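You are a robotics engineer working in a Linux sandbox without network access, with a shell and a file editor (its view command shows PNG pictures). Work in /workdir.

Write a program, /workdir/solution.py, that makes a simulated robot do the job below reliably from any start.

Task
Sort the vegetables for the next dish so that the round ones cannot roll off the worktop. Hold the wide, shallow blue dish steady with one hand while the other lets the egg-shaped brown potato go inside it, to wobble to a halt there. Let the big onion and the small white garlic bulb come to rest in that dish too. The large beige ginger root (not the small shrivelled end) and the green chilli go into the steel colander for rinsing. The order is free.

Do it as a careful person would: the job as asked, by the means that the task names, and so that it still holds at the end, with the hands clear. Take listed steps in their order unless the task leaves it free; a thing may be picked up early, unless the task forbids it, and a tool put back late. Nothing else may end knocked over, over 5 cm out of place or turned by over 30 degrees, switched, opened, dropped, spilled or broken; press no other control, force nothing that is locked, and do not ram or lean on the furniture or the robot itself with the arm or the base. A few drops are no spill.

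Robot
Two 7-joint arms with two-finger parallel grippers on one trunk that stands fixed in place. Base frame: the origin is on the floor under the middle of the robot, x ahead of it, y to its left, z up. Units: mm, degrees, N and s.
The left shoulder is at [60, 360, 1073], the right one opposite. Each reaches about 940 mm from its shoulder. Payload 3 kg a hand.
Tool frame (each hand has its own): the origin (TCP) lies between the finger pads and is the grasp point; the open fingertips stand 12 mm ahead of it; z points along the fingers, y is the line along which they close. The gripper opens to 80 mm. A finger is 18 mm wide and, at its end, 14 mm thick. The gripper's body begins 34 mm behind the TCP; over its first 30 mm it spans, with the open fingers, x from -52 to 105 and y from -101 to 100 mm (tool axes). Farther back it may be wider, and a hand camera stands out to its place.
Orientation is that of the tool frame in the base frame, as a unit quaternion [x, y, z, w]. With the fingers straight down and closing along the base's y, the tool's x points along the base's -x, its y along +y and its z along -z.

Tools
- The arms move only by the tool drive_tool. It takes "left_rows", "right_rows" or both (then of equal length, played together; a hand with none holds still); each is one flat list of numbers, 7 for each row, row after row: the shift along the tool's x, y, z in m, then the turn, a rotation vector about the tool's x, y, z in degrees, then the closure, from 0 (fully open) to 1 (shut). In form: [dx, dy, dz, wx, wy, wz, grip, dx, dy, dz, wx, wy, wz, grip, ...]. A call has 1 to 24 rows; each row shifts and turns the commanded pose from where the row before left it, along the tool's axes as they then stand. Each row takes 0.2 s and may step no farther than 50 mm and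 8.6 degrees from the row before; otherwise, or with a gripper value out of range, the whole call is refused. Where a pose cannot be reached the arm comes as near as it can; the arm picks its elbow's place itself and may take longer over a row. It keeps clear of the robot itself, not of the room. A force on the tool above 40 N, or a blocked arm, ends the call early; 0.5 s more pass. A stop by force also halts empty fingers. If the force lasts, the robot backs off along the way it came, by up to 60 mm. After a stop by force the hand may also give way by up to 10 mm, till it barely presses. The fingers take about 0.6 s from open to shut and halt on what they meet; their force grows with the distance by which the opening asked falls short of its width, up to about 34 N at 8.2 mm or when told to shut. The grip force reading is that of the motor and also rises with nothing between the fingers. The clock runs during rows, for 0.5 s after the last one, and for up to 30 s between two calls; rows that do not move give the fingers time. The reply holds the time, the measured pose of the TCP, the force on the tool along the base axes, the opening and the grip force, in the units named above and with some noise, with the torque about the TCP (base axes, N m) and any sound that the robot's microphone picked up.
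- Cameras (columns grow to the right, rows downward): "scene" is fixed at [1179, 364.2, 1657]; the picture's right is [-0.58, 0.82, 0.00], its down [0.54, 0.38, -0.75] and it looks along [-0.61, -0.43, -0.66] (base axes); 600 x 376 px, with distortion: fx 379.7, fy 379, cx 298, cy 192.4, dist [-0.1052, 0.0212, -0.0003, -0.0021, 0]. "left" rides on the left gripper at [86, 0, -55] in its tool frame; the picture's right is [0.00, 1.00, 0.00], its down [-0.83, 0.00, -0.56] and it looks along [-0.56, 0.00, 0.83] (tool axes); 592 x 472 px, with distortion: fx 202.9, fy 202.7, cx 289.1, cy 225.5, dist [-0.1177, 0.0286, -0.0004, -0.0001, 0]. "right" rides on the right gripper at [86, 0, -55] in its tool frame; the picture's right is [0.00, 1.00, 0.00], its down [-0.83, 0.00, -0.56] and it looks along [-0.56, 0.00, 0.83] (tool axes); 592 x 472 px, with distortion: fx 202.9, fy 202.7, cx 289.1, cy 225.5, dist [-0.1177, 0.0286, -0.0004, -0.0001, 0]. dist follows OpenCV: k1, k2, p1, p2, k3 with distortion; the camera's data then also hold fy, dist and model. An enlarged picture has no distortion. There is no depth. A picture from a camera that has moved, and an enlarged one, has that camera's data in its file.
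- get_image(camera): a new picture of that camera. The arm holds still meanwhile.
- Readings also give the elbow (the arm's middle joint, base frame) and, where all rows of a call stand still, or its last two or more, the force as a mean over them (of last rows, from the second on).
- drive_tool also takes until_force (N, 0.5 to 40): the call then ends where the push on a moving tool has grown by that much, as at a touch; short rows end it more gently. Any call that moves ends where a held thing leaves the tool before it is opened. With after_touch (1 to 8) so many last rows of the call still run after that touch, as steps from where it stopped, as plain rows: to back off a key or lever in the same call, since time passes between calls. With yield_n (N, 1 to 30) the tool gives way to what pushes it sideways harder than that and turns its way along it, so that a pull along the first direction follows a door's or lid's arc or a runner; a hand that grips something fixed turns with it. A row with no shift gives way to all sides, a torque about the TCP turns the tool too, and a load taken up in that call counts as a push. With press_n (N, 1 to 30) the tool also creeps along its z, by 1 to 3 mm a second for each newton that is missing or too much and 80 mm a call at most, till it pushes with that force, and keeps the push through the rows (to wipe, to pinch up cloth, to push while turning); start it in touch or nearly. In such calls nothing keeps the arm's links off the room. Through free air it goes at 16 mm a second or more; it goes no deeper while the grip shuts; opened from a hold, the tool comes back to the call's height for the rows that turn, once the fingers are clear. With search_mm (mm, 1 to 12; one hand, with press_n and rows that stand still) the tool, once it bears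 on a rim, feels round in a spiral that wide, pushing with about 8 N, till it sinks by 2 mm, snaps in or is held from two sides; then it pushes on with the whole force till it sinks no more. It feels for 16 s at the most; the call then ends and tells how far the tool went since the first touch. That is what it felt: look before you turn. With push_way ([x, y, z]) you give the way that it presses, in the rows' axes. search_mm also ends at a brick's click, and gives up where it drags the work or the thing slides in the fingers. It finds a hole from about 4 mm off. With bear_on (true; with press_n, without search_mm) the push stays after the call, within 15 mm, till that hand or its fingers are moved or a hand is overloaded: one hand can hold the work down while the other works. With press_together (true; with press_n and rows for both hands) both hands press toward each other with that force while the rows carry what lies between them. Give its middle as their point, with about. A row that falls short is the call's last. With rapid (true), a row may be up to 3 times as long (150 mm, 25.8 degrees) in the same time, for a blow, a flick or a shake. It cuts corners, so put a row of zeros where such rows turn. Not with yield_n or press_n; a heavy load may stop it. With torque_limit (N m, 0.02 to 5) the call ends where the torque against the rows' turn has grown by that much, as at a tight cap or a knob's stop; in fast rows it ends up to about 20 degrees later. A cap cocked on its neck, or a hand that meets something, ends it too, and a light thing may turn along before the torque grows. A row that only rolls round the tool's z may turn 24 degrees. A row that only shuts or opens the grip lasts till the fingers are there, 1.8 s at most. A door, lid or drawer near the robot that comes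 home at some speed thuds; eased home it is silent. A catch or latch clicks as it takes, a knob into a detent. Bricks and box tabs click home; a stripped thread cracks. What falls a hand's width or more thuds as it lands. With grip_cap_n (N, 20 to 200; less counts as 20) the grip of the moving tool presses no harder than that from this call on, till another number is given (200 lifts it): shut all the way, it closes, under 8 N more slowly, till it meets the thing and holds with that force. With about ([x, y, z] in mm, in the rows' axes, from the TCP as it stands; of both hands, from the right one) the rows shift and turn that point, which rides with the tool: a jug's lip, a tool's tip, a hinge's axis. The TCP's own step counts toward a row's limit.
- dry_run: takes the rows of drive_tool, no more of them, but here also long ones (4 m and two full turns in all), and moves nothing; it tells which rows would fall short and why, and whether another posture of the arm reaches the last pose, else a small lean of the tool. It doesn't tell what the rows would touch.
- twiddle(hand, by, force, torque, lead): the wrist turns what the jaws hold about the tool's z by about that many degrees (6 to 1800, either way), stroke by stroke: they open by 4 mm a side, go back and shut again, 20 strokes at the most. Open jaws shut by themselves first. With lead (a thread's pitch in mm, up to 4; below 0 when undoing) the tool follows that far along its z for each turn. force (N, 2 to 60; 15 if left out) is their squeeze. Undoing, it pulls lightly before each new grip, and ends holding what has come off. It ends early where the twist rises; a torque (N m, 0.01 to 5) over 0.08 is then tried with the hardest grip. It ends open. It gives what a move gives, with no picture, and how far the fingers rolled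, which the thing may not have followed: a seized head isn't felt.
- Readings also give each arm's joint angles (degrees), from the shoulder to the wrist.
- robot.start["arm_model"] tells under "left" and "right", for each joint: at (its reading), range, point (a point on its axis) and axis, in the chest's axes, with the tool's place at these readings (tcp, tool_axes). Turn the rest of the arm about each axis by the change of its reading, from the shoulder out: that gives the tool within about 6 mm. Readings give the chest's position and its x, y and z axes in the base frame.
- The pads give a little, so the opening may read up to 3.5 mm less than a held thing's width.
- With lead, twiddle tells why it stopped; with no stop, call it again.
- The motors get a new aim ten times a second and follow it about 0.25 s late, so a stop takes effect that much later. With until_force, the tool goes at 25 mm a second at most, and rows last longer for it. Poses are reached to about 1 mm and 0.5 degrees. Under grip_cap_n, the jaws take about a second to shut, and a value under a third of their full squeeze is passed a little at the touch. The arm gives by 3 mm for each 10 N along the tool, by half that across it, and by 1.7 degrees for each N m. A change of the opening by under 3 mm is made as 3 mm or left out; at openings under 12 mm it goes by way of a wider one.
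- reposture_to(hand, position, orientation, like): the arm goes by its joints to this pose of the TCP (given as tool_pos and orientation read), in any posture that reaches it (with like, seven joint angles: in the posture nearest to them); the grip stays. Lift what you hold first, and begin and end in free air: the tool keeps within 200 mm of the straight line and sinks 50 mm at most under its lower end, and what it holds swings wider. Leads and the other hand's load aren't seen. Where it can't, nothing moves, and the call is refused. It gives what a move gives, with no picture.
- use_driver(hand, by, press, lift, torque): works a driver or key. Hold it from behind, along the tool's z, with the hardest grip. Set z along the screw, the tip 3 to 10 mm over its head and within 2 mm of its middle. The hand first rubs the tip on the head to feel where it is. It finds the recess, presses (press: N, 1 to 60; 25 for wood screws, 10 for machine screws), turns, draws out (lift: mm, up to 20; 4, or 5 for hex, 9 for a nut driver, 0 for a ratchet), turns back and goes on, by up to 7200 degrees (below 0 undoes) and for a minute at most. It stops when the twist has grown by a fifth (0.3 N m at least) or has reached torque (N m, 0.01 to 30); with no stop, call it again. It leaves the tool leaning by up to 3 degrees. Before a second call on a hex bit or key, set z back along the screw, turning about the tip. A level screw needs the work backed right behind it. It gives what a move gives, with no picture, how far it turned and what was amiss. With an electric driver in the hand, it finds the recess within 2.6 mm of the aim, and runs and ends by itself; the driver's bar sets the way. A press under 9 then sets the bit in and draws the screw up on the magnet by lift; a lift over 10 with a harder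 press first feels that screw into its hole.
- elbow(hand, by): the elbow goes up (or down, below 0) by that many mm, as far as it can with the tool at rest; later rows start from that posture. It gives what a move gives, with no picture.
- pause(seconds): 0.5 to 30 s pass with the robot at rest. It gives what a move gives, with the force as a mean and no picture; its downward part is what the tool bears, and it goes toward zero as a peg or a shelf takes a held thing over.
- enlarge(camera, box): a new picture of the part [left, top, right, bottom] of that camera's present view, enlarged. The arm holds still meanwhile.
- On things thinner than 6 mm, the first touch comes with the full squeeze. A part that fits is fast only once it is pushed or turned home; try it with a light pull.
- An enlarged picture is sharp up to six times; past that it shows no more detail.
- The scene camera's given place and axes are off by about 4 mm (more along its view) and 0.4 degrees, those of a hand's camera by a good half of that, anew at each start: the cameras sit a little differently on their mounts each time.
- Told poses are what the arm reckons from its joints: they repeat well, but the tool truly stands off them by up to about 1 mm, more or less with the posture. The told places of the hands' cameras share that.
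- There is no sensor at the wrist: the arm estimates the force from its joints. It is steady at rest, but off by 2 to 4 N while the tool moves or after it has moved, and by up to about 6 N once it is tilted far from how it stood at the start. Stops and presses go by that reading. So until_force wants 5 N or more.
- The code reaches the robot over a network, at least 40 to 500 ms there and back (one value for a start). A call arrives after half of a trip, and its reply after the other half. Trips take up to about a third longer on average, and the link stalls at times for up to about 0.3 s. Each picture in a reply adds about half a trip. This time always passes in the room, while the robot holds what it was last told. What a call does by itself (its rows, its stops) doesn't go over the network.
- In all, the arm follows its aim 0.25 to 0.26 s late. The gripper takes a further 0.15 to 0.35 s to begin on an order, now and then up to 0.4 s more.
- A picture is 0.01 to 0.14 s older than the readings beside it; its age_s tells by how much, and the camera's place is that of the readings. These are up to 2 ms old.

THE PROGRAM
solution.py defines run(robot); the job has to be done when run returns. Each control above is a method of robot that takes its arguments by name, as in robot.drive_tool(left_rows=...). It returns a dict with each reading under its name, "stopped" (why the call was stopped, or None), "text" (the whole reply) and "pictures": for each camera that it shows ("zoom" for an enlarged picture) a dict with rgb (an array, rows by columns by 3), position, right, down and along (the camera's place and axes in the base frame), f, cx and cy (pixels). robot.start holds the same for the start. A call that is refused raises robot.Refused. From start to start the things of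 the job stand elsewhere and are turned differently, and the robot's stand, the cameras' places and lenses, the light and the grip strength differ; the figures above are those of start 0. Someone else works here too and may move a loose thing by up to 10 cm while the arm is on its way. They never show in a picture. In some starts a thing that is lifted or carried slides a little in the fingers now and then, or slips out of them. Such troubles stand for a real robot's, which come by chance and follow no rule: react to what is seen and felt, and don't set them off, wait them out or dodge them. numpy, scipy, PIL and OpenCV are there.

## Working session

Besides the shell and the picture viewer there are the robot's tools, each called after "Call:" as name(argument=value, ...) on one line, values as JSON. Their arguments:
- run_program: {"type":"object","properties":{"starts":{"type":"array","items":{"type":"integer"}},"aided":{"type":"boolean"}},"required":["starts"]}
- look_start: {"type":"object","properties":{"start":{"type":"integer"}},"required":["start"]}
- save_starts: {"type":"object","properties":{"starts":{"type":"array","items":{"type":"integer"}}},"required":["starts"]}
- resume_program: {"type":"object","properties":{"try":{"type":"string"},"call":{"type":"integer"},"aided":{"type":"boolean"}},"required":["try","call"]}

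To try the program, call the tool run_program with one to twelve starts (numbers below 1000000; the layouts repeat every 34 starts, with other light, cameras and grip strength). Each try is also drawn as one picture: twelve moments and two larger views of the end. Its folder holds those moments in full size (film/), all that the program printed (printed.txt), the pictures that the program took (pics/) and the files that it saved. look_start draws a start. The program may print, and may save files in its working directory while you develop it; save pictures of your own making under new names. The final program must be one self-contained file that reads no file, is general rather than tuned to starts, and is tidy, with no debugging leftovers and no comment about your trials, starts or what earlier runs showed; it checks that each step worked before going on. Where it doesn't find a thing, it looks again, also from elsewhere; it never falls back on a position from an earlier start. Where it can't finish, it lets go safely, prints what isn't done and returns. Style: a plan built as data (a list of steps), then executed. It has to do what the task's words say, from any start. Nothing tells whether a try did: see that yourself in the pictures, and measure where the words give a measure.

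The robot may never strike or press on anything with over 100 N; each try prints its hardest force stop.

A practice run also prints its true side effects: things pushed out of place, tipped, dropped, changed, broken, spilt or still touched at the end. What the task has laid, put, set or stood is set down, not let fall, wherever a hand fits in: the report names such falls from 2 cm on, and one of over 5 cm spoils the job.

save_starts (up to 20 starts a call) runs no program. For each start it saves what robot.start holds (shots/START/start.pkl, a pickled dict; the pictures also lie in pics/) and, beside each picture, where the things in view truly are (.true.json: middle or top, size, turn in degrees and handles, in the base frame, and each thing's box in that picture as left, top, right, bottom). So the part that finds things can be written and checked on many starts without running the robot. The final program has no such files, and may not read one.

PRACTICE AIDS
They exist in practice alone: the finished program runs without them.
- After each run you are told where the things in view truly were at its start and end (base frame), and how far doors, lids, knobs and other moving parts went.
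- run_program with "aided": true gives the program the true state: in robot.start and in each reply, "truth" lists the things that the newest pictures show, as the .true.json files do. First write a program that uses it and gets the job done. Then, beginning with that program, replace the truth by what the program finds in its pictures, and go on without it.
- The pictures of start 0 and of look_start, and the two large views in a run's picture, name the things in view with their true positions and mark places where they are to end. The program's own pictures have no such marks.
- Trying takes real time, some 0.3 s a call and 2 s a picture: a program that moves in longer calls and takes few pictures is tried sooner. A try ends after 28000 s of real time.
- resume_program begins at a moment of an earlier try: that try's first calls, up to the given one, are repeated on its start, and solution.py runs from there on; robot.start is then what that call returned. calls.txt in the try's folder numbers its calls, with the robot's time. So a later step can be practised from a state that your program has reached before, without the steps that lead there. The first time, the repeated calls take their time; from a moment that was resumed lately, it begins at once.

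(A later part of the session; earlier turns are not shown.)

Call:
run_program(starts=[8,9,10,11,12,13,14,15], aided=true)

```text
start 8: the program ran to its end; ended at 271 s after 148 calls; force stops 0; side effects: none; picture: runs/013_start8/film.png
truly, at the start (base frame, mm): potato middle [714.0, 468.0, 926.0], turned 166.0 degrees; serving dish middle [667.0, -12.0, 922.0], turned -93.0 degrees; onion middle [596.0, 256.0, 939.0], turned 62.0 degrees; garlic bulb middle [792.0, 173.0, 926.0], turned 85.0 degrees; ginger root middle [783.0, -204.0, 914.0], turned -103.0 degrees; colander middle [680.0, -430.0, 962.0], turned -90.0 degrees; chilli middle [629.0, -168.0, 911.0], turned -8.0 degrees; whole chayote middle [940.0, 220.0, 952.0], turned -150.0 degrees
truly, at the end (base frame, mm): potato middle [692.0, -11.0, 932.0], turned 99.0 degrees; serving dish middle [666.0, -14.0, 922.0], turned -93.0 degrees; onion middle [637.0, 25.0, 967.0], turned 87.0 degrees; garlic bulb middle [637.0, -20.0, 933.0], turned 61.0 degrees; ginger root middle [672.0, -437.0, 945.0], turned -73.0 degrees; colander middle [680.0, -430.0, 962.0], turned -90.0 degrees; chilli middle [681.0, -422.0, 931.0], turned -23.0 degrees; middle burner knob middle [877.0, -300.0, 917.0], turned to 0.0 degrees (shut 0.0, open 170.0); whole chayote middle [940.0, 220.0, 952.0], turned -150.0 degrees; left burner knob middle [877.0, -180.0, 917.0], turned to 0.0 degrees (shut 0.0, open 170.0); wooden board middle [980.0, 265.0, 911.0], turned -88.0 degrees; whole chayote middle [1000.0, 340.0, 955.0], turned -65.0 degrees; kitchen scale tare button middle [895.0, 493.0, 919.0], slid to -0.0 (shut 0.0, open 2.0); red silicone spatula middle [993.0, -399.0, 912.0],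 turned -82.0 degrees; turner middle [990.0, 35.0, 910.0], turned 0.0 degrees
truly, parts that move: kitchen scale tare button slides from 0 (shut) to 2 (open) mm: -0 at the start, -0 to -0 on the way, -0 at the end; middle burner knob turns from 0 (shut) to 170 (open) degrees: 0 at the start, 0 to 0 on the way, 0 at the end; left burner knob turns from 0 (shut) to 170 (open) degrees: 0 at the start, 0 to 0 on the way, 0 at the end; store cupboard door turns from 0 (shut) to 108 (open) degrees: 0 at the start, 0 to 0 on the way, 0 at the end; right burner knob turns from 0 (shut) to 170 (open) degrees: 0 at the start, 0 to 0 on the way, 0 at the end
All the vegetables are sorted.
END potato r26 z932 garlic r30 z933 onion r49 z967

start 9: the program ran to its end; ended at 384 s after 198 calls; force stops 1, the hardest at 40 N; side effects: none; picture: runs/013_start9/film.png
truly, at the start (base frame, mm): potato middle [663.0, 297.0, 926.0], turned 52.0 degrees; serving dish middle [740.0, -50.0, 922.0], turned -90.0 degrees; onion middle [816.0, 377.0, 939.0], turned -136.0 degrees; garlic bulb middle [723.0, 164.0, 926.0], turned 117.0 degrees; ginger root middle [764.0, -260.0, 914.0], turned 77.0 degrees; colander middle [730.0, -480.0, 962.0], turned -90.0 degrees; chilli middle [660.0, -240.0, 911.0], turned -90.0 degrees
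truly, at the end (base frame, mm): potato middle [761.0, -33.0, 935.0], turned -62.0 degrees; serving dish middle [738.0, -52.0, 922.0], turned -92.0 degrees; onion middle [699.0, -21.0, 970.0], turned -151.0 degrees; garlic bulb middle [711.0, -62.0, 932.0], turned 110.0 degrees; ginger root middle [726.0, -485.0, 946.0], turned 85.0 degrees; colander middle [730.0, -480.0, 962.0], turned -90.0 degrees; chilli middle [743.0, -477.0, 932.0], turned -88.0 degrees; middle burner knob middle [927.0, -350.0, 917.0], turned to 0.0 degrees (shut 0.0, open 170.0); left burner knob middle [927.0, -230.0, 917.0], turned to 0.0 degrees (shut 0.0, open 170.0); whole chayote middle [990.0, 170.0, 952.0], turned -150.0 degrees; kitchen scale tare button middle [945.0, 443.0, 919.0], slid to -0.0 (shut 0.0, open 2.0); whole chayote middle [1050.0, 290.0, 955.0], turned -65.0 degrees; wooden board middle [1030.0, 215.0, 911.0], turned -88.0 degrees
truly, parts that move: kitchen scale tare button slides from 0 (shut) to 2 (open) mm: -0 at the start, -0 to -0 on the way, -0 at the end; middle burner knob turns from 0 (shut) to 170 (open) degrees: 0 at the start, 0 to 0 on the way, 0 at the end; left burner knob turns from 0 (shut) to 170 (open) degrees: 0 at the start, 0 to 0 on the way, 0 at the end; store cupboard door turns from 0 (shut) to 108 (open) degrees: 0 at the start, 0 to 0 on the way, 0 at the end; right burner knob turns from 0 (shut) to 170 (open) degrees: 0 at the start, 0 to 0 on the way, 0 at the end
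Setback: the fingers didn't close on the ginger as they should
Setback: the right hand fell short: stopped in row 7 (right hand): the force on the tool passed its limit at 40 N (the readings are from after the stop) (hand on the other arm); the commanded pose is now the measured one
Setback: no pose is free and within reach
Not done: the garlic isn't in the dish.
END potato r30 z935 garlic r29 z932 onion r50 z970

start 10: the program ran to its end; ended at 229 s after 136 calls; force stops 0; side effects: none; picture: runs/013_start10/film.png
truly, at the start (base frame, mm): potato middle [558.0, 180.0, 926.0], turned -50.0 degrees; serving dish middle [640.0, -100.0, 922.0], turned -90.0 degrees; onion middle [688.0, 191.0, 939.0], turned 27.0 degrees; garlic bulb middle [695.0, 71.0, 926.0], turned 48.0 degrees; ginger root middle [735.0, -290.0, 914.0], turned 58.0 degrees; colander middle [630.0, -530.0, 962.0], turned -90.0 degrees; chilli middle [547.0, -336.0, 911.0], turned 178.0 degrees
truly, at the end (base frame, mm): potato middle [666.0, -96.0, 934.0], turned -83.0 degrees; serving dish middle [640.0, -102.0, 922.0], turned -90.0 degrees; onion middle [624.0, -153.0, 973.0], turned -24.0 degrees; garlic bulb middle [612.0, -108.0, 932.0], turned 19.0 degrees; ginger root middle [623.0, -532.0, 945.0], turned 59.0 degrees; colander middle [630.0, -530.0, 962.0], turned -90.0 degrees; chilli middle [644.0, -534.0, 932.0], turned -119.0 degrees; middle burner knob middle [827.0, -400.0, 917.0], turned to 0.0 degrees (shut 0.0, open 170.0); left burner knob middle [827.0, -280.0, 917.0], turned to 0.0 degrees (shut 0.0, open 170.0); red silicone spatula middle [943.0, -499.0, 912.0], turned -82.0 degrees; turner middle [940.0, -65.0, 910.0], turned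 0.0 degrees
truly, parts that move: middle burner knob turns from 0 (shut) to 170 (open) degrees: 0 at the start, 0 to 0 on the way, 0 at the end; left burner knob turns from 0 (shut) to 170 (open) degrees: 0 at the start, 0 to 0 on the way, 0 at the end; kitchen scale tare button slides from 0 (shut) to 2 (open) mm: -0 at the start, -0 to -0 on the way, -0 at the end; store cupboard door turns from 0 (shut) to 108 (open) degrees: 0 at the start, 0 to 0 on the way, 0 at the end; right burner knob turns from 0 (shut) to 170 (open) degrees: 0 at the start, 0 to 0 on the way, 0 at the end
Setback: the left hand fell short: None
Setback: the right hand fell short: None
Setback: the left hand fell short: None
Setback: the left hand fell short: None
Setback: the left hand fell short: None
All the vegetables are sorted.
END potato r27 z934 garlic r29 z932 onion r54 z975

start 11: the program ran to its end; ended at 291 s after 166 calls; force stops 0; side effects: none; picture: runs/013_start11/film.png
truly, at the start (base frame, mm): potato middle [688.0, 445.0, 926.0], turned 66.0 degrees; serving dish middle [690.0, -50.0, 922.0], turned -90.0 degrees; onion middle [602.0, 244.0, 939.0], turned -101.0 degrees; garlic bulb middle [805.0, 145.0, 926.0], turned 3.0 degrees; ginger root middle [719.0, -373.0, 914.0], turned 131.0 degrees; colander middle [656.0, -601.0, 962.0], turned 86.0 degrees; chilli middle [634.0, -227.0, 911.0], turned -146.0 degrees
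truly, at the end (base frame, mm): potato middle [674.0, -19.0, 939.0], turned 40.0 degrees; serving dish middle [689.0, -53.0, 922.0], turned -90.0 degrees; onion middle [718.0, -59.0, 947.0], turned -106.0 degrees; garlic bulb middle [674.0, -78.0, 932.0], turned 10.0 degrees; ginger root middle [647.0, -589.0, 942.0], turned 160.0 degrees; colander middle [656.0, -601.0, 962.0], turned 86.0 degrees; chilli middle [665.0, -604.0, 931.0], turned -129.0 degrees; middle burner knob middle [877.0, -350.0, 917.0], turned to 0.0 degrees (shut 0.0, open 170.0); whole chayote middle [940.0, 170.0, 952.0], turned -150.0 degrees; left burner knob middle [877.0, -230.0, 917.0], turned to 0.0 degrees (shut 0.0, open 170.0); kitchen scale tare button middle [895.0, 443.0, 919.0], slid to -0.0 (shut 0.0, open 2.0); whole chayote middle [1000.0, 290.0, 955.0], turned -65.0 degrees; wooden board middle [980.0, 215.0, 911.0], turned -88.0 degrees; red silicone spatula middle [993.0, -449.0, 912.0], turned -82.0 degrees
truly, parts that move: middle burner knob turns from 0 (shut) to 170 (open) degrees: 0 at the start, 0 to 0 on the way, 0 at the end; left burner knob turns from 0 (shut) to 170 (open) degrees: 0 at the start, 0 to 0 on the way, 0 at the end; kitchen scale tare button slides from 0 (shut) to 2 (open) mm: -0 at the start, -0 to -0 on the way, -0 at the end; store cupboard door turns from 0 (shut) to 108 (open) degrees: 0 at the start, 0 to 0 on the way, 0 at the end; right burner knob turns from 0 (shut) to 170 (open) degrees: 0 at the start, 0 to 0 on the way, 0 at the end
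Setback: the ginger slipped out of the right hand
All the vegetables are sorted.
END potato r37 z939 garlic r29 z932 onion r30 z947

start 12: the program ran to its end; ended at 269 s after 162 calls; force stops 0; side effects: none; picture: runs/013_start12/film.png
truly, at the start (base frame, mm): potato middle [632.0, 261.0, 926.0], turned -53.0 degrees; serving dish middle [690.0, -50.0, 922.0], turned -90.0 degrees; onion middle [755.0, 329.0, 939.0], turned 33.0 degrees; garlic bulb middle [593.0, 110.0, 926.0], turned -171.0 degrees; ginger root middle [713.0, -262.0, 914.0], turned -156.0 degrees; colander middle [680.0, -480.0, 962.0], turned -90.0 degrees; chilli middle [591.0, -252.0, 911.0], turned -120.0 degrees
truly, at the end (base frame, mm): potato middle [715.0, -54.0, 936.0], turned -100.0 degrees; serving dish middle [689.0, -53.0, 922.0], turned -90.0 degrees; onion middle [661.0, -15.0, 966.0], turned 6.0 degrees; garlic bulb middle [660.0, -65.0, 932.0], turned 177.0 degrees; ginger root middle [664.0, -471.0, 944.0], turned -129.0 degrees; colander middle [680.0, -480.0, 962.0], turned -90.0 degrees; chilli middle [683.0, -474.0, 933.0], turned -110.0 degrees; middle burner knob middle [877.0, -350.0, 917.0], turned to 0.0 degrees (shut 0.0, open 170.0); whole chayote middle [940.0, 170.0, 952.0], turned -150.0 degrees; left burner knob middle [877.0, -230.0, 917.0], turned to 0.0 degrees (shut 0.0, open 170.0); kitchen scale tare button middle [895.0, 443.0, 919.0], slid to -0.0 (shut 0.0, open 2.0); whole chayote middle [1000.0, 290.0, 955.0], turned -65.0 degrees; wooden board middle [980.0, 215.0, 911.0], turned -88.0 degrees; red silicone spatula middle [993.0, -449.0, 912.0], turned -82.0 degrees
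truly, parts that move: middle burner knob turns from 0 (shut) to 170 (open) degrees: 0 at the start, 0 to 0 on the way, 0 at the end; left burner knob turns from 0 (shut) to 170 (open) degrees: 0 at the start, 0 to 0 on the way, 0 at the end; kitchen scale tare button slides from 0 (shut) to 2 (open) mm: -0 at the start, -0 to -0 on the way, -0 at the end; store cupboard door turns from 0 (shut) to 108 (open) degrees: 0 at the start, 0 to 0 on the way, 0 at the end; right burner knob turns from 0 (shut) to 170 (open) degrees: 0 at the start, 0 to 0 on the way, 0 at the end
Setback: the right hand fell short: None
Setback: the right hand fell short: None
Not done: the garlic isn't in the dish.
END potato r26 z936 garlic r31 z932 onion r47 z966

start 13: the program ran to its end; ended at 297 s after 147 calls; force stops 0; side effects: none; picture: runs/013_start13/film.png
truly, at the start (base frame, mm): potato middle [669.0, 430.0, 926.0], turned -131.0 degrees; serving dish middle [715.0, -16.0, 922.0], turned -101.0 degrees; onion middle [781.0, 188.0, 939.0], turned -167.0 degrees; garlic bulb middle [727.0, 312.0, 926.0], turned -116.0 degrees; ginger root middle [813.0, -246.0, 914.0], turned 98.0 degrees; colander middle [698.0, -514.0, 962.0], turned 87.0 degrees; chilli middle [685.0, -254.0, 911.0], turned 130.0 degrees
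truly, at the end (base frame, mm): potato middle [745.0, -22.0, 936.0], turned 93.0 degrees; serving dish middle [714.0, -17.0, 922.0], turned -101.0 degrees; onion middle [687.0, 20.0, 959.0], turned -120.0 degrees; garlic bulb middle [690.0, -37.0, 932.0], turned -132.0 degrees; ginger root middle [696.0, -513.0, 944.0], turned 13.0 degrees; colander middle [697.0, -514.0, 962.0], turned 87.0 degrees; chilli middle [694.0, -537.0, 932.0], turned 164.0 degrees; middle burner knob middle [927.0, -350.0, 917.0], turned to 0.0 degrees (shut 0.0, open 170.0); left burner knob middle [927.0, -230.0, 917.0], turned to 0.0 degrees (shut 0.0, open 170.0); whole chayote middle [990.0, 170.0, 952.0], turned -150.0 degrees; kitchen scale tare button middle [945.0, 443.0, 919.0], slid to -0.0 (shut 0.0, open 2.0); whole chayote middle [1050.0, 290.0, 955.0], turned -65.0 degrees; wooden board middle [1030.0, 215.0, 911.0], turned -88.0 degrees
truly, parts that move: middle burner knob turns from 0 (shut) to 170 (open) degrees: 0 at the start, 0 to 0 on the way, 0 at the end; left burner knob turns from 0 (shut) to 170 (open) degrees: 0 at the start, 0 to 0 on the way, 0 at the end; kitchen scale tare button slides from 0 (shut) to 2 (open) mm: -0 at the start, -0 to -0 on the way, -0 at the end; store cupboard door turns from 0 (shut) to 108 (open) degrees: 0 at the start, 0 to 0 on the way, 0 at the end; right burner knob turns from 0 (shut) to 170 (open) degrees: 0 at the start, 0 to 0 on the way, 0 at the end; left pan cupboard door turns from 0 (shut) to 108 (open) degrees: 0 at the start, 0 to 0 on the way, 0 at the end
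All the vegetables are sorted.
END potato r31 z936 garlic r31 z932 onion r46 z959

start 14: the program ran to its end; ended at 258 s after 145 calls; force stops 0; side effects: none; picture: runs/013_start14/film.png
truly, at the start (base frame, mm): potato middle [652.0, 339.0, 926.0], turned -74.0 degrees; serving dish middle [640.0, -50.0, 922.0], turned -90.0 degrees; onion middle [695.0, 225.0, 939.0], turned -157.0 degrees; garlic bulb middle [576.0, 213.0, 926.0], turned 35.0 degrees; ginger root middle [701.0, -263.0, 914.0], turned -11.0 degrees; colander middle [630.0, -480.0, 962.0], turned -90.0 degrees; chilli middle [590.0, -247.0, 911.0], turned 119.0 degrees; left burner knob middle [827.0, -230.0, 917.0], turned to 0.0 degrees (shut 0.0, open 170.0)
truly, at the end (base frame, mm): potato middle [662.0, -47.0, 936.0], turned -87.0 degrees; serving dish middle [640.0, -52.0, 922.0], turned -90.0 degrees; onion middle [606.0, -12.0, 972.0], turned -178.0 degrees; garlic bulb middle [612.0, -60.0, 932.0], turned 28.0 degrees; ginger root middle [642.0, -477.0, 942.0], turned -8.0 degrees; colander middle [630.0, -480.0, 962.0], turned -90.0 degrees; chilli middle [609.0, -485.0, 932.0], turned 102.0 degrees; middle burner knob middle [827.0, -350.0, 917.0], turned to 0.0 degrees (shut 0.0, open 170.0); whole chayote middle [890.0, 171.0, 952.0], turned -150.0 degrees; left burner knob middle [827.0, -230.0, 917.0], turned to 0.0 degrees (shut 0.0, open 170.0); whole chayote middle [950.0, 290.0, 955.0], turned -65.0 degrees; kitchen scale tare button middle [845.0, 444.0, 919.0], slid to -0.0 (shut 0.0, open 2.0); wooden board middle [930.0, 215.0, 911.0], turned -88.0 degrees; red silicone spatula middle [943.0, -449.0, 912.0], turned -82.0 degrees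; kitchen scale middle [930.0, 500.0, 909.0], turned -89.0 degrees; turner middle [940.0, -15.0, 910.0], turned 0.0 degrees
truly, parts that move: left burner knob turns from 0 (shut) to 170 (open) degrees: 0 at the start, 0 to 0 on the way, 0 at the end; middle burner knob turns from 0 (shut) to 170 (open) degrees: 0 at the start, 0 to 0 on the way, 0 at the end; kitchen scale tare button slides from 0 (shut) to 2 (open) mm: -0 at the start, -0 to -0 on the way, -0 at the end; store cupboard door turns from 0 (shut) to 108 (open) degrees: 0 at the start, 0 to 0 on the way, 0 at the end; right burner knob turns from 0 (shut) to 170 (open) degrees: 0 at the start, 0 to 0 on the way, 0 at the end
Not done: the garlic isn't in the dish.
END potato r23 z936 garlic r29 z932 onion r52 z972

start 15: the program ran to its end; ended at 303 s after 162 calls; force stops 0; side effects: none; picture: runs/013_start15/film.png
truly, at the start (base frame, mm): potato middle [762.0, 372.0, 926.0], turned 87.0 degrees; serving dish middle [690.0, 0.0, 922.0], turned -90.0 degrees; onion middle [743.0, 498.0, 939.0], turned -16.0 degrees; garlic bulb middle [641.0, 260.0, 926.0], turned 174.0 degrees; ginger root middle [744.0, -189.0, 914.0], turned 56.0 degrees; colander middle [680.0, -430.0, 962.0], turned -90.0 degrees; chilli middle [599.0, -238.0, 911.0], turned 167.0 degrees; middle burner knob middle [877.0, -300.0, 917.0], turned to 0.0 degrees (shut 0.0, open 170.0); left burner knob middle [877.0, -180.0, 917.0], turned to 0.0 degrees (shut 0.0, open 170.0)
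truly, at the end (base frame, mm): potato middle [698.0, 31.0, 941.0], turned 43.0 degrees; serving dish middle [690.0, -2.0, 922.0], turned -90.0 degrees; onion middle [713.0, -27.0, 948.0], turned 24.0 degrees; garlic bulb middle [661.0, -21.0, 934.0], turned 170.0 degrees; ginger root middle [711.0, -423.0, 946.0], turned 100.0 degrees; colander middle [714.0, -422.0, 962.0], turned -94.0 degrees; chilli middle [727.0, -417.0, 929.0], turned -61.0 degrees; middle burner knob middle [877.0, -300.0, 917.0], turned to 0.0 degrees (shut 0.0, open 170.0); whole chayote middle [940.0, 220.0, 952.0], turned -150.0 degrees; left burner knob middle [877.0, -180.0, 917.0], turned to 0.0 degrees (shut 0.0, open 170.0); wooden board middle [980.0, 265.0, 911.0], turned -88.0 degrees; whole chayote middle [1000.0, 340.0, 955.0], turned -65.0 degrees; kitchen scale tare button middle [895.0, 493.0, 919.0], slid to -0.0 (shut 0.0, open 2.0); red silicone spatula middle [993.0, -399.0, 912.0], turned -82.0 degrees; turner middle [990.0, 35.0, 910.0], turned 0.0 degrees
truly, parts that move: middle burner knob turns from 0 (shut) to 170 (open) degrees: 0 at the start, 0 to 0 on the way, 0 at the end; left burner knob turns from 0 (shut) to 170 (open) degrees: 0 at the start, 0 to 0 on the way, 0 at the end; kitchen scale tare button slides from 0 (shut) to 2 (open) mm: -0 at the start, -0 to -0 on the way, -0 at the end; store cupboard door turns from 0 (shut) to 108 (open) degrees: 0 at the start, 0 to 0 on the way, 0 at the end; right burner knob turns from 0 (shut) to 170 (open) degrees: 0 at the start, 0 to 0 on the way, 0 at the end
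Setback: the ginger slipped out of the right hand
All the vegetables are sorted.
END potato r34 z941 garlic r35 z934 onion r34 z948
```

```bash
cd /workdir && for s in 9 10 12; do echo "=== $s"; grep -n -B5 -A1 "Setback" runs/013_start$s/log.txt | cut -c1-175; done
```

```text
=== 9
46-  #34 t65.2 r n24  -> [ 765.1 -253.8 1013.6  -39.    -1.5    0.8] w80.0 g0.0 F[-0.3, 0.5, -1.1] j[17, 33, -10, 81, 4, 66, 46] el-305 
47-  #35 t67.1 r n6  -> [ 764.8 -253.5  985.6  -74.9   -0.2    0.4] w80.0 g0.0 F[-0.6, 0.5, -1.0] j[22, 35, -17, 82, 11, 65, 78] el-291 
48-  #36 t70.6 r n8 {'until_force': 7.0} -> [ 763.7 -253.4  919.5  -75.2   -0.2    0. ] w80.0 g0.1 F[0.6, 0.3, 0.2] j[22, 39, -16, 86, 12, 57, 77] el-286 
49-  #37 t73.5 r n1 {'grip_cap_n': 30} -> [ 763.5 -252.9  919.8  -75.2    0.3    0.1] w5.0 g0.0 F[-0.1, -0.5, -0.1] j[21, 39, -16, 86, 12, 57, 77] el-287 STOP stopped in row 1
50-  #38 t74.9 r n3  -> [ 763.6 -253.   919.9  -75.2    0.3    0.1] w0.0 g6.4 F[-0.1, -0.7, -0.6] j[21, 39, -16, 86, 12, 57, 77] el-287 
51:Setback: the fingers didn't close on the ginger as they should
52-  #39 t76.0 r n1  -> [ 763.6 -253.   919.9  -75.2    0.3    0.1] w13.0 g0.0 F[-0.2, -0.7, -0.5] j[21, 39, -16, 86, 12, 57, 77] el-287 
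--
164-LOOK v37 left dish~[0.8 0.1] garlic@dis~[-6.9 -0.8] potato@dis~[-0.6 -0.8]
165-LOOK v38 left dish~[ 0.8 -0. ] garlic@dis~[-4.6 -5.8] potato@dis~[-0.5 -1. ]
166-  #127 t245.2 l n3  -> [ 699.6  -56.1 1089.1 -119.9    9.6  -11.8] w79.8 g0.1 F[-1.8, 1.8, -1.3] j[19, 36, 24, 70, -27, 68, -75] el247 
167-  #128 t246.9 r n1  -> [ 721.4 -144.3  943.2   -9.7    0.2  -29.9] w66.0 g0.0 F[0.8, -0.8, -2.1] j[9, 29, 6, 101, 37, 44, -3] el-318 
168-  #129 t249.2 r n7  -> [ 721.2 -152.6 1045.4  -10.6    1.2  -28.9] w66.0 g0.2 F[1.5, -1.1, -2.1] j[9, 22, 4, 97, 32, 55, 6] el-325 STOP stopped in row 7 (right hand): the 
169:Setback: the right hand fell short: stopped in row 7 (right hand): the force on the tool passed its limit at 40 N (the readings are from after the stop) (hand on the other
170-  #130 t250.5 r n3  -> [ 720.9 -154.3 1062.3  -10.6    1.2  -28.7] w66.0 g0.0 F[-1.1, -4.9, -11.1] j[9, 21, 4, 96, 31, 57, 7] el-326 
--
247-LOOK v60 left dish~[-1.   0.7] onion@dis~[0.6 1.6]
248-LOOK v61 right colander~[0.5 0.2] dish~[-0.5 -0.4] garlic@dis~[-14.8 -26. ] potato@dis~[ 0.1 -2.5]
249-choose_grasp right ['garlic'] [696.9 -89.4 944.   65.  -10.  -12. ] open 78 cost 85.7 w 55.98560287612603 (0.1s)
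250-  #194 t372.4 r n14  -> [ 697.   -89.2 1064.1   65.2   -9.8  -11.8] w80.0 g0.0 F[0.4, -1.3, -1.0] j[12, 28, 9, 81, 11, 73, -50] el-301 
251-LOOK v62 right dish~[ 0.  -0.2] garlic@dis~[-3.4 -5.5] potato@dis~[ 0.6 -2.3]
252:Setback: no pose is free and within reach
253-== Step(vegetable='garlic', vessel='dish', seat=(-30, -6), steadied=False)
=== 10
139-  #107 t178.9 l n4  -> [ 664.9  -80.4  957.4 -104.9  -30.     0.3] w77.5 g0.0 F[1.0, -0.1, 0.1] j[14, 41, 22, 83, 19, 52, -86] el265 
140-  #108 t181.2 l n8  -> [ 664.7  -81.1  987.2 -104.9  -30.     0.3] w77.5 g0.2 F[0.6, 0.2, -2.0] j[14, 39, 22, 82, 19, 55, -85] el268 
141-  #109 t183.0 l n6  -> [ 664.4  -79.7 1064.8 -104.9  -30.     0.3] w77.5 g0.0 F[0.2, -0.5, -1.2] j[14, 35, 22, 77, 18, 63, -81] el272 
142-  #110 t183.8 l n1  -> [ 664.6  -79.7 1064.6 -104.9  -30.     0.3] w77.5 g0.1 F[0.1, -0.5, -1.3] j[14, 35, 22, 77, 18, 63, -81] el272 
143-  #111 t186.3 l n11  -> [ 611.1 -102.2 1084.6 -117.4    2.9  -11.7] w77.5 g0.0 F[1.6, -0.5, -0.8] j[30, 25, 14, 86, -13, 60, -70] el240 
144:Setback: the left hand fell short: None
145-  #112 t187.4 l n3  -> [ 611.  -102.5 1084.5 -117.5    2.9  -11.6] w77.5 g0.1 F[1.8, -0.2, -0.8] j[30, 25, 14, 86, -13, 60, -70] el240 
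--
147-  #114 t191.1 r n7  -> [ 623.7 -199.4 1058.8  -10.6    0.3  -29.5] w66.3 g0.2 F[-1.9, -10.7, -13.3] j[8, 3, 2, 120, 36, 52, -1] el-344 
148-== Step(vegetable='potato', vessel='dish', seat=None, steadied=True)
149-== Step(vegetable='onion', vessel='dish', seat=None, steadied=False)
150-choose_grasp left ['onion'] [ 685.2  187.5  938.8 -115.    30.     0. ] open 80 cost 14.2 w 74.11923141744607 (0.0s)
151-  #115 t193.5 r n8  -> [ 689.6 -345.9 1186.7    0.4    7.2   -0.3] w66.3 g0.0 F[0.5, 0.5, -1.4] j[4, 19, -4, 75, 1, 94, 0] el-352 
152:Setback: the right hand fell short: None
153-  #116 t194.5 r n1  -> [ 689.7 -346.  1186.4    0.4    7.2   -0.1] w80.0 g0.2 F[0.5, 0.3, -1.4] j[4, 19, -4, 75, 1, 94, 0] el-352 
--
177-  #130 t219.4 l n1  -> [ 625.2 -155.4  975.9 -165.1   20.3   -0.6] w80.0 g0.1 F[0.4, -0.7, 0.8] j[34, 40, 16, 78, -34, 57, -103] el193 
178-  #131 t220.8 l n4  -> [ 625.1 -155.4  975.9 -165.1   20.1   -0.6] w80.0 g0.0 F[0.3, -0.7, 0.8] j[34, 40, 16, 78, -34, 57, -103] el193 
179-  #132 t223.0 l n8  -> [ 625.6 -155.1 1003.  -165.3   20.1   -0. ] w80.0 g0.0 F[-0.1, -0.1, -0.8] j[34, 39, 17, 76, -33, 60, -104] el195 
180-  #133 t224.6 l n5  -> [ 625.2 -155.4 1064.7 -165.3   20.1   -0. ] w80.0 g0.0 F[0.6, -1.0, -1.5] j[34, 37, 18, 71, -31, 67, -107] el198 
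181-  #134 t227.0 l n12  -> [ 626.3 -155.  1215.  -165.3   20.1   -0. ] w80.0 g0.0 F[0.5, -0.2, -1.0] j[41, 47, 16, 32, -30, 94, -118] el155 
182:Setback: the left hand fell short: None
183-== Step(vegetable='onion', vessel='dish', seat=None, steadied=False)
184-  #135 t227.9 l n6  -> [ 626.3 -154.8 1214.9 -165.3   20.1   -0. ] w80.0 g0.0 F[0.7, -0.1, -0.7] j[41, 46, 16, 32, -30, 94, -118] el155 
185:Setback: the left hand fell short: None
186-  #136 t228.8 l n6  -> [ 626.3 -154.8 1214.9 -165.3   20.1   -0. ] w80.0 g0.0 F[0.7, -0.1, -0.7] j[41, 46, 16, 32, -30, 94, -118] el155 
187:Setback: the left hand fell short: None
188-All the vegetables are sorted.
=== 12
155-LOOK v38 left dish~[0.8 0.4] garlic@dis~[-5.6 -1.1] potato@dis~[-2.3 -4.5]
156-LOOK v39 left dish~[0.8 0.4] garlic@dis~[-5.6 -0.9] potato@dis~[-2.3 -4.5]
157-  #125 t205.7 l n3  -> [ 652.5  -55.6 1087.8 -119.4    7.6  -11.8] w79.6 g0.0 F[0.0, -0.2, 0.4] j[24, 26, 17, 84, -19, 61, -74] el254 
158-  #126 t207.1 r n1  -> [ 672.3 -144.2  942.7  -10.2    0.2  -30. ] w65.8 g0.0 F[-0.7, 0.4, -0.6] j[9, 22, 6, 112, 41, 40, -5] el-319 
159-  #127 t209.0 r n7  -> [ 670.3 -150.4 1053.9  -10.5    1.2  -29.4] w65.8 g0.0 F[-3.6, -14.1, -22.3] j[9, 13, 4, 108, 34, 52, 4] el-330 
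160:Setback: the right hand fell short: None
161-  #128 t210.2 r n3  -> [ 670.3 -151.3 1062.1  -10.6    1.2  -29.3] w65.8 g0.1 F[-4.1, -15.8, -26.9] j[9, 12, 4, 108, 34, 53, 5] el-330 
162-  #129 t211.3 r n1  -> [ 670.3 -151.2 1062.3  -10.9    1.1  -29.3] w79.7 g0.1 F[-3.1, -16.5, -26.7] j[9, 12, 4, 108, 33, 53, 5] el-330 
163-== Step(vegetable='potato', vessel='dish', seat=None, steadied=True)
164-== Step(vegetable='onion', vessel='dish', seat=None, steadied=False)
165-choose_grasp left ['onion'] [ 751.2  324.4  938.8 -115.    30.     0. ] open 80 cost 14.2 w 71.95950835992178 (0.0s)
166-  #130 t213.7 r n8  -> [ 691.5 -343.6 1193.4    0.9    6.8   -0.5] w79.7 g0.0 F[-0.2, 0.0, -0.5] j[4, 19, -4, 74, 2, 94, 0] el-352 
167:Setback: the right hand fell short: None
168-== Step(vegetable='onion', vessel='dish', seat=None, steadied=False)
```

```bash
cd /workdir && for s in 11 15; do echo "=== $s"; grep -n -B9 -A12 "Setback" runs/013_start$s/log.txt | cut -c1-165; done; grep -h "truth moved" runs/013_start*/log.txt | grep -E "dish|colander"
```

```text
=== 11
52-choose_grasp right ['ginger'] [ 655.5 -341.7  919.9  150.    10.     0. ] open 80 cost 23.3 w 65.26537180435969 (0.1s)
53-  #38 t63.4 r n7  -> [ 656.  -340.7  985.7  150.    10.2    0.2] w79.5 g0.1 F[1.2, -0.1, -0.1] j[-10, 10, 13, 121, -12, 41, -139] el-365 
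54-  #39 t66.8 r n8 {'until_force': 7.0} -> [ 655.6 -342.3  920.   150.     9.6   -0.2] w79.5 g0.1 F[1.4, 1.3, -1.2] j[-9, 17, 12, 123, -16, 33, -136] el-371 
55-  #40 t68.4 r n1 {'grip_cap_n': 30} -> [ 655.6 -342.3  920.   150.     9.7   -0.1] w65.1 g22.1 F[1.3, 1.2, -1.2] j[-9, 17, 12, 123, -16, 33, -136] el-371 
56-  #41 t69.7 r n3  -> [ 655.6 -342.3  920.   150.     9.7   -0.1] w65.1 g22.4 F[1.2, 1.4, -0.9] j[-9, 17, 12, 123, -16, 33, -136] el-371 
57-  #42 t71.1 r n4  -> [ 655.6 -342.2  939.9  150.     9.7   -0.1] w65.1 g21.7 F[0.5, 1.5, -1.5] j[-10, 15, 12, 123, -14, 36, -137] el-369 
58-choose_release right ['ginger'] [ 653.4 -602.7  960.2  135.     0.     0. ] open 78 cost 0.0 w None (0.1s)
59-  #43 t73.4 r n7  -> [ 655.1 -342.1  998.4  150.     9.7   -0.1] w65.5 g0.0 F[1.9, 0.6, -0.4] j[-10, 9, 13, 120, -11, 43, -140] el-365 
60-  #44 t74.0 r n16  -> [ 655.4 -343.2  998.6  150.     9.7   -0.1] w17.8 g0.0 F[1.5, 1.2, -1.2] j[-10, 9, 13, 120, -11, 43, -140] el-365 STOP stopped in row 1 (rig
61:Setback: the ginger slipped out of the right hand
62-  #45 t75.3 r n1  -> [ 655.4 -343.5  998.7  150.     9.7   -0.1] w31.1 g0.0 F[1.3, 1.1, -1.1] j[-10, 9, 13, 120, -11, 43, -140] el-365 
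63-  #46 t76.9 r n5  -> [ 654.6 -343.1 1065.2  150.     9.7   -0.1] w31.1 g0.0 F[1.2, 0.5, -0.8] j[-11, 4, 14, 116, -8, 52, -142] el-360 
64-  #47 t78.4 r n1  -> [ 655.3 -343.  1064.7  150.     9.7   -0.1] w79.9 g0.0 F[1.3, 1.7, 0.1] j[-10, 5, 14, 116, -8, 52, -142] el-360 
65-== Step(vegetable='ginger', vessel='colander', seat=None, steadied=False)
66-  #48 t83.9 r n24  -> [ 689.8 -349.9 1180.2    0.2    8.1   -0.1] w79.9 g0.1 F[-0.4, 0.8, -0.5] j[-2, 20, 3, 75, -1, 94, 1] el-361 
67-   truth moved ginger [ 660. -344.  914.] [ 662. -335.  914.] tilt 0
68-LOOK v15 left dish~[-1.  -2.3] garlic~[-1.5 -0.2] onion~[-0.5 -0.7] potato~[-0.5 -1.4]
69-LOOK v16 right chilli@col~[-1.7 -1.7] colander~[-1.  -0.5] dish~[-3.  -2.2] ginger~[-5.9  2.5]
70-choose_grasp right ['ginger'] [ 655.5 -333.2  920.   -35.     0.     0. ] open 80 cost 21.0 w 64.57265884007833 (0.1s)
71-choose_grasp right ['ginger'] [ 655.5 -333.2  920.   -35.     0.     0. ] open 80 cost 21.0 w 64.57265884007833 (0.0s)
72-  #51 t88.3 r n8  -> [ 656.3 -333.8 1064.9  -35.3   -0.2   -0.1] w79.9 g0.0 F[0.8, 0.0, 0.1] j[2, 9, 1, 108, 0, 63, 38] el-355 
73-LOOK v17 right ginger~[-7.5  4.9]
=== 15
53-  #37 t66.6 r n5  -> [ 748.8 -175.8  985.1  119.8   -0.2   -0.1] w79.9 g0.1 F[-0.5, 1.9, 0.7] j[6, 34, 12, 82, -7, 64, -101] el-318 
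54-LOOK v13 right ginger~[3.5 2.1]
55-choose_grasp right ['ginger'] [ 749.4 -176.6  920.   120.     0.     0. ] open 80 cost 23.1 w 65.39934640057525 (0.1s)
56-  #39 t70.8 r n8 {'until_force': 7.0} -> [ 748.8 -176.8  920.9  120.3   -0.2   -0.1] w79.9 g0.0 F[-0.4, 1.6, 1.6] j[7, 38, 9, 86, -7, 57, -102] el-313 
57-  #40 t72.5 r n1 {'grip_cap_n': 30} -> [ 748.9 -176.8  920.6  120.3   -0.3   -0. ] w64.9 g31.9 F[-0.3, 1.7, 1.6] j[7, 38, 9, 86, -7, 57, -102] el-313 
58-  #41 t73.9 r n3  -> [ 748.9 -176.8  920.6  120.3   -0.2   -0.1] w64.9 g32.0 F[-0.4, 1.7, 1.6] j[7, 38, 9, 86, -7, 57, -102] el-313 
59-  #42 t75.3 r n4  -> [ 748.7 -176.8  940.7  120.3   -0.3   -0. ] w64.9 g32.3 F[-1.1, 1.2, -2.2] j[7, 37, 10, 85, -7, 59, -102] el-314 
60-choose_release right ['ginger'] [ 722.3 -417.4  984.3   75.   -10.     0. ] open 78 cost 0.0 w None (0.1s)
61-  #43 t78.3 r n10  -> [ 748.9 -177.2 1025.3  120.3   -0.3   -0. ] w29.5 g0.1 F[-0.5, 1.2, -0.3] j[7, 32, 11, 80, -6, 69, -102] el-317 STOP stopped in row 10 (righ
62:Setback: the ginger slipped out of the right hand
63-  #44 t79.8 r n1  -> [ 749.1 -177.2 1025.4  120.3   -0.3   -0. ] w42.4 g0.1 F[-0.1, -0.1, -0.3] j[7, 32, 11, 79, -6, 69, -102] el-316 
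64-  #45 t81.5 r n4  -> [ 748.4 -176.4 1065.8  120.3   -0.3   -0. ] w42.4 g0.2 F[0.7, 1.4, -1.3] j[7, 31, 11, 76, -6, 74, -102] el-316 
65-  #46 t82.8 r n1  -> [ 748.7 -177.3 1065.6  120.3   -0.3   -0. ] w80.0 g0.0 F[0.6, 1.5, -1.7] j[7, 31, 11, 75, -6, 74, -102] el-317 
66-== Step(vegetable='ginger', vessel='colander', seat=None, steadied=False)
67-  #47 t87.5 r n20  -> [ 689.2 -349.6 1179.8    0.3    8.     0.1] w80.0 g0.0 F[-0.1, 2.2, -1.7] j[7, 19, -7, 75, 2, 94, -1] el-349 
68-   truth moved ginger [ 744. -189.  914.] [ 751. -179.  914.] tilt 0
69-LOOK v14 left dish~[0.2 0. ] garlic~[0.8 0.3] onion~[-1.6 -2.4] potato~[-0.9  2.6]
70-LOOK v15 right chilli@col~[-1.2 -1. ] colander~[0.2 0.2] dish~[-1.   0.3] ginger~[1.4 1.8]
71-choose_grasp right ['ginger'] [ 744.1 -180.2  920.    45.     0.     0. ] open 80 cost 23.7 w 53.32590180780451 (0.0s)
72-choose_grasp right ['ginger'] [ 744.1 -180.2  920.    45.     0.     0. ] open 80 cost 23.7 w 53.32590180780451 (0.0s)
73-  #50 t92.2 r n9  -> [ 745.7 -181.  1065.1   44.8   -0.    -0.1] w80.0 g0.0 F[-1.1, 0.2, 0.6] j[12, 30, 3, 77, -1, 73, -30] el-306 
74-LOOK v16 right dish~[-1.  -0.2] ginger~[1.6 1.8]
   truth moved colander [ 680. -430.  962.] [ 686. -377.  962.] tilt 0
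   truth moved colander [ 686. -377.  962.] [ 714. -422.  962.] tilt 0
```

```bash
cd /workdir && sed -n '10,52p;74,112p' runs/013_start15/log.txt | cut -c1-150 | sed 's/ j\[.*//' ; echo; grep -A4 "fell short" runs/011_start1/log.txt | cut -c1-120 | head -8;  grep -B2 -A10 "fell short" runs/011_start1/log.txt | grep '#' | cut -c1-100 | head -4; echo; sed -n '38,46p;54,66p' runs/013_start9/log.txt | cut -c1-130| sed 's/ j\[.*//'
```

```text
LOOK v03 right chilli~[-6.9  1.2]
choose_grasp right ['chilli'] [ 590.9 -236.6  917.4  -15.   -10.     0. ] open 38 cost 20.4 w 18.007727491240217 (0.1s)
  #7 t11.6 r n5  -> [ 590.7 -236.9  982.1  -14.8  -10.     0.1] w80.0 g0.0 F[0.0, 1.7, 1.3]
LOOK v04 right chilli~[-9.1  1.4]
choose_grasp right ['chilli'] [ 588.6 -236.6  917.4  -15.   -10.     0. ] open 37 cost 19.3 w 17.231270355932658 (0.1s)
  #9 t13.8 r n3  -> [ 589.6 -236.6  982.6  -15.3   -9.9    0.1] w80.0 g0.0 F[-0.8, 1.7, 1.1]
  #10 t15.2 r n1  -> [ 589.6 -236.6  982.6  -15.3   -9.9    0.1] w37.4 g0.0 F[-0.8, 1.7, 1.1]
  #11 t18.7 r n8 {'until_force': 7.0} -> [ 588.6 -236.3  916.9  -15.   -10.2   -0.2] w37.4 g0.0 F[-0.3, 0.4, 1.8]
  #12 t20.8 r n1 {'grip_cap_n': 20} -> [ 588.5 -236.3  917.   -15.   -10.2   -0.2] w16.1 g17.6 F[-0.4, 0.3, 1.7]
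  #13 t22.1 r n3  -> [ 588.5 -236.3  917.   -15.   -10.2   -0.2] w16.1 g17.9 F[-0.3, 0.4, 1.7]
  #14 t23.6 r n4  -> [ 588.3 -236.6  936.8  -15.   -10.2   -0.2] w16.1 g18.1 F[0.1, 1.3, -0.7]
choose_release right ['chilli'] [ 680.3 -429.   950.7   90.     0.     0. ] open 29 cost 0.0 w None (0.1s)
  #15 t26.6 r n10  -> [ 588.2 -236.5 1022.9  -15.   -10.    -0.2] w15.7 g16.5 F[-1.5, 1.9, -1.3]
  #16 t32.0 r n24  -> [ 679.3 -425.8 1079.    88.1   -0.     0.6] w15.1 g17.0 F[-1.1, 2.2, -1.2]
  #17 t33.0 r n1  -> [ 680.  -428.6 1080.7   89.8    0.2    0.4] w15.1 g17.5 F[-1.4, 1.5, -1.3]
   truth moved chilli [ 599. -238.  911.] [ 680. -425. 1068.] tilt 30
   truth moved colander [ 686. -377.  962.] [ 714. -422.  962.] tilt 0
has_moved colander {'if_unseen': True} True views 5 5
  #19 t36.3 r n7  -> [ 680.5 -378.5 1163.5   90.2   20.    -0.3] w14.5 g18.9 F[-2.0, 1.1, 0.7]
   truth moved chilli [ 680. -425. 1068.] [ 681. -382. 1151.] tilt 47
LOOK v06 right colander~[-1.  -0.4]
choose_release right ['chilli'] [ 713.3 -421.9  950.7  120.     0.     0. ] open 28 cost 0.0 w None (0.1s)
  #21 t40.5 r n12  -> [ 713.  -422.  1079.4  119.8   -0.1    0.2] w14.5 g19.0 F[-0.6, 0.6, 0.7]
   truth moved chilli [ 681. -382. 1151.] [ 713. -421. 1067.] tilt 31
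has_moved colander {'if_unseen': False} False views 7 7
  #23 t46.8 r n13 {'until_force': 7.0} -> [ 713.8 -423.   952.9  120.3    0.5   -0.2] w14.5 g18.8 F[0.1, -1.1, 4.3]
   truth moved chilli [ 713. -421. 1067.] [ 713. -421.  941.] tilt 28
has_moved colander {} False views 8 9
  #26 t48.6 r n1  -> [ 712.9 -421.5  951.2  120.2    0.2   -0.3] w27.5 g0.0 F[-0.3, 0.9, 0.6]
  #27 t50.2 r n4  -> [ 712.9 -421.8  951.3  120.2    0.2   -0.3] w27.5 g0.1 F[-0.5, 1.3, 0.3]
  #28 t52.5 r n8  -> [ 713.3 -421.8  980.8  120.2    0.    -0.3] w27.5 g0.0 F[1.6, -0.2, 1.0]
  #29 t54.4 r n6  -> [ 712.9 -421.9 1065.3  120.2    0.    -0.3] w27.5 g0.1 F[0.2, 1.4, -0.4]
  #30 t55.9 r n1  -> [ 712.9 -421.9 1065.   120.2    0.    -0.3] w79.9 g0.0 F[0.1, 1.4, -0.3]
  #31 t57.7 r n5  -> [ 687.4 -377.7 1163.   120.1   20.    -0.1] w79.9 g0.0 F[-1.7, 0.3, 1.8]
   truth moved chilli [ 713. -422.  941.] [ 726. -419.  929.] tilt 109
LOOK v10 right chilli@col~[-2.  -0.7] colander~[0.2 0.1]
LOOK v11 right chilli@col~[-2.  -0.7] colander~[0.2 0.1]
== Step(vegetable='ginger', vessel='colander', seat=None, steadied=False)
choose_grasp right ['ginger'] [ 749.1 -176.6  920.   115.     0.     0. ] open 80 cost 24.9 w 65.27702044975477 (0.0s)
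choose_grasp right ['ginger'] [ 749.1 -176.6  920.   115.     0.     0. ] open 80 cost 24.9 w 65.27702044975477 (0.0s)
  #35 t63.9 r n8  -> [ 749.8 -176.6 1065.2  114.9    0.4    0.2] w79.9 g0.0 F[-2.1, 1.4, 0.8]
LOOK v12 right ginger~[3.1 2.5]
choose_grasp right ['ginger'] [ 749.1 -176.2  920.   120.     0.     0. ] open 80 cost 23.2 w 65.89934640057524 (0.0s)
LOOK v16 right dish~[-1.  -0.2] ginger~[1.6 1.8]
choose_grasp right ['ginger'] [ 744.3 -180.3  920.    45.     0.     0. ] open 80 cost 24.0 w 54.033008588991066 (0.0s)
  #52 t94.9 r n5  -> [ 744.7 -180.7  984.9   44.7   -0.1   -0.2] w80.0 g0.0 F[1.9, 1.5, -0.1]
LOOK v17 right ginger~[1.4 1.4]
choose_grasp right ['ginger'] [ 743.7 -180.3  920.    45.     0.     0. ] open 80 cost 22.8 w 53.32590180780451 (0.0s)
  #54 t97.0 r n3  -> [ 744.4 -180.   985.    45.2   -0.     0.3] w80.0 g0.1 F[1.1, 1.0, 0.6]
  #55 t100.5 r n8 {'until_force': 7.0} -> [ 743.  -179.9  920.1   45.2   -0.     0.3] w80.0 g0.2 F[0.5, -1.4, 0.2]
  #56 t102.3 r n1 {'grip_cap_n': 30} -> [ 743.  -179.9  920.2   45.2   -0.     0.3] w54.5 g31.4 F[0.7, -1.5, 0.2]
  #57 t103.6 r n3  -> [ 743.  -179.9  920.2   45.2   -0.     0.3] w54.5 g31.7 F[0.6, -1.5, 0.2]
  #58 t105.2 r n4  -> [ 742.4 -180.1  940.6   45.2   -0.     0.3] w54.5 g31.6 F[1.3, -0.8, -1.7]
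choose_release right ['ginger'] [ 709.6 -428.1  967.9   90.    10.     0. ] open 68 cost 0.0 w None (0.1s)
  #59 t108.0 r n9  -> [ 743.2 -180.2 1019.2   45.2   -0.     0.3] w54.5 g31.7 F[1.8, 1.5, -2.7]
  #60 t111.6 r n15  -> [ 709.  -428.5 1080.1   89.6    9.8   -0.4] w54.5 g31.2 F[-1.7, 3.3, -0.5]
   truth moved ginger [ 751. -179.  914.] [ 714. -424. 1073.] tilt 10
has_moved colander {'if_unseen': True} False views 18 18
  #62 t117.3 r n12 {'until_force': 7.0} -> [ 709.9 -427.9  967.2   90.4   10.1    0.2] w54.5 g31.8 F[-0.6, 0.5, 1.7]
   truth moved ginger [ 714. -424. 1073.] [ 715. -423.  960.] tilt 11
has_moved colander {} False views 19 20
  #65 t119.2 r n1  -> [ 710.  -427.8  967.5   90.4   10.1    0.2] w67.4 g0.1 F[-0.5, 0.5, 2.3]
  #66 t120.7 r n4  -> [ 709.9 -427.8  967.4   90.4   10.1    0.2] w67.4 g0.1 F[-0.5, 0.4, 2.3]
  #67 t123.0 r n8  -> [ 710.  -427.5  998.    90.4   10.1    0.2] w67.4 g0.1 F[-1.3, -0.2, -1.4]
  #68 t124.7 r n5  -> [ 710.  -427.4 1064.3   90.4   10.1    0.2] w67.4 g0.0 F[-0.8, 1.6, -0.6]
  #69 t125.8 r n1  -> [ 710.  -427.3 1064.2   90.4   10.1    0.2] w80.0 g0.1 F[-0.8, 1.7, -0.4]
  #70 t127.6 r n5  -> [ 714.9 -371.1 1163.5   90.2   20.4   -0. ] w80.0 g0.0 F[0.2, 0.8, -0.6]
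   truth moved ginger [ 715. -423.  960.] [ 711. -423.  946.] tilt 33
LOOK v21 right colander~[ 0.  -0.1] ginger@col~[2.8 4.5]
LOOK v22 right colander~[ 0.  -0.2] ginger@col~[2.9 4.4]
== Step(vegetable='garlic', vessel='dish', seat=(-30, -6), steadied=False)
choose_grasp left ['garlic'] [642.8 260.3 920.9   0.   10.    0. ] open 78 cost 9.0 w 55.98560287612603 (0.0s)
  #74 t135.5 r n17  -> [ 689.8 -349.4 1180.    -0.1    7.9   -0.5] w80.0 g0.1 F[1.5, 0.7, -0.9]
choose_grasp left ['garlic'] [642.8 260.3 920.9   0.   10.    0. ] open 78 cost 9.0 w 55.98560287612603 (0.0s)
  #75 t137.5 l n5  -> [ 643.   260.6 1065.1   -0.1    9.8    0. ] w80.0 g0.1 F[0.9, -1.7, -0.8]
LOOK v23 left garlic~[0.8 0.6]
choose_grasp left ['garlic'] [642.8 260.6 920.9   0.   10.    0. ] open 78 cost 9.0 w 55.98560287612603 (0.0s)
  #77 t139.9 l n4  -> [642.9 260.  985.6  -0.1  10.3   0.2] w80.0 g0.0 F[3.0, 1.4, -0.2]
LOOK v24 left garlic~[0.8 1. ]
choose_grasp left ['garlic'] [642.8 261.  920.9   0.   10.    0. ] open 78 cost 9.0 w 55.98560287612603 (0.0s)
  #79 t141.9 l n3  -> [642.3 261.  986.1   0.3   9.8  -0. ] w80.0 g0.1 F[-1.1, -1.4, -0.9]
  #80 t145.4 l n8 {'until_force': 7.0} -> [642.3 260.8 920.7  -0.1  10.   -0.1] w80.0 g0.0 F[0.5, -0.6, -0.3]

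Setback: the left hand fell short: None
== Step(vegetable='onion', vessel='dish', steadied=False)
== Step(vegetable='garlic', vessel='dish', steadied=False)
choose_grasp left ('garlic',) [ 687.7  149.8  920.9 -125.    10.     0. ] open 78 cost 9.4 w 55.98560287612603 (0.0s)
choose_grasp right ('garlic',) [686.2 151.  920.6 170.   20.    0. ] open 78 cost 14.8 w 55.98560287612603 (0.0s)
--
Setback: the left hand fell short: None
== Step(vegetable='garlic', vessel='dish', steadied=False)
  #104 t207.3 l n24  -> [ 667.9 -124.5 1065.5 -127.2   25.4   -0.3] w80.0 g0.0 F[0.3, 0.4, -0.2] j[4
  #105 t208.5 l n2  -> [ 663.9 -124.4 1064.  -122.6   24.5   -1.5] w80.0 g0.1 F[-0.1, 0.5, 0.2] j[43
  #106 t211.3 l n9  -> [ 688.5  149.  1066.1 -125.    10.    -0.2] w80.0 g0.0 F[1.4, -0.3, 1.6] j[15
  #108 t213.8 l n5  -> [ 688.8  150.4  985.9 -124.9   10.1    0. ] w80.0 g0.0 F[-0.7, -0.8, 1.6] j[1

choose_grasp right ['ginger'] [ 768.  -259.   919.9  115.    10.     0. ] open 80 cost 27.5 w 60.50607704349659 (0.1s)
choose_grasp right ['ginger'] [ 768.  -259.   919.9  115.    10.     0. ] open 80 cost 27.5 w 60.50607704349659 (0.1s)
  #30 t56.1 r n7  -> [ 769.3 -258.6 1064.6  114.6   10.     0.1] w80.0 g0.2 F[-1.5, -1.2, -1.5]
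LOOK v10 right ginger~[2.5 2.4]
choose_grasp right ['ginger'] [ 766.5 -256.3  919.9  115.    10.     0. ] open 80 cost 26.0 w 61.835003092273936 (0.1s)
  #32 t58.6 r n4  -> [ 765.4 -256.8  985.   115.1   10.     0.3] w80.0 g0.1 F[1.1, 0.3, -0.7]
LOOK v11 right ginger~[2.6 2.5]
choose_grasp right ['ginger'] [ 764.3 -253.9  920.   -75.     0.     0. ] open 80 cost 25.5 w 60.78586526444329 (0.1s)
  #34 t65.2 r n24  -> [ 765.1 -253.8 1013.6  -39.    -1.5    0.8] w80.0 g0.0 F[-0.3, 0.5, -1.1]
  #41 t80.1 r n1  -> [ 763.1 -253.6 1065.6  -75.2    0.3    0.1] w80.0 g0.0 F[0.0, -0.5, -2.9]
== Step(vegetable='ginger', vessel='colander', seat=None, steadied=False)
choose_grasp right ['ginger'] [ 764.3 -253.9  920.   -75.     0.     0. ] open 80 cost 21.5 w 60.78586526444329 (0.0s)
choose_grasp right ['ginger'] [ 764.3 -253.9  920.   -75.     0.     0. ] open 80 cost 21.5 w 60.78586526444329 (0.0s)
  #42 t81.7 r n3  -> [ 764.2 -253.4 1064.9  -75.2   -0.2    0.1] w80.0 g0.1 F[-0.3, 0.1, -1.0]
   truth moved ginger [ 764. -260.  914.] [ 744. -191.  914.] tilt 0
LOOK v12 right dish~[-0.2 -0.8] ginger~[ 2.1 -3.4]
choose_grasp right ['ginger'] [ 740.3 -193.9  920.    85.     0.     0. ] open 80 cost 22.7 w 57.173007591995884 (0.1s)
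  #44 t88.0 r n23  -> [ 740.6 -194.5 1064.5   85.1   -0.2    0.1] w80.0 g0.1 F[1.1, -0.4, -1.6]
LOOK v13 right dish~[-0.8 -0.8] ginger~[0.1 2.2]
choose_grasp right ['ginger'] [ 740.  -196.8  920.    90.     0.     0. ] open 80 cost 21.6 w 57.0 (0.1s)
  #46 t90.6 r n4  -> [ 740.3 -196.7  985.6   90.3   -0.1   -0.1] w80.0 g0.0 F[0.2, -0.4, 0.5]
LOOK v14 right ginger~[0.1 2.6]
```

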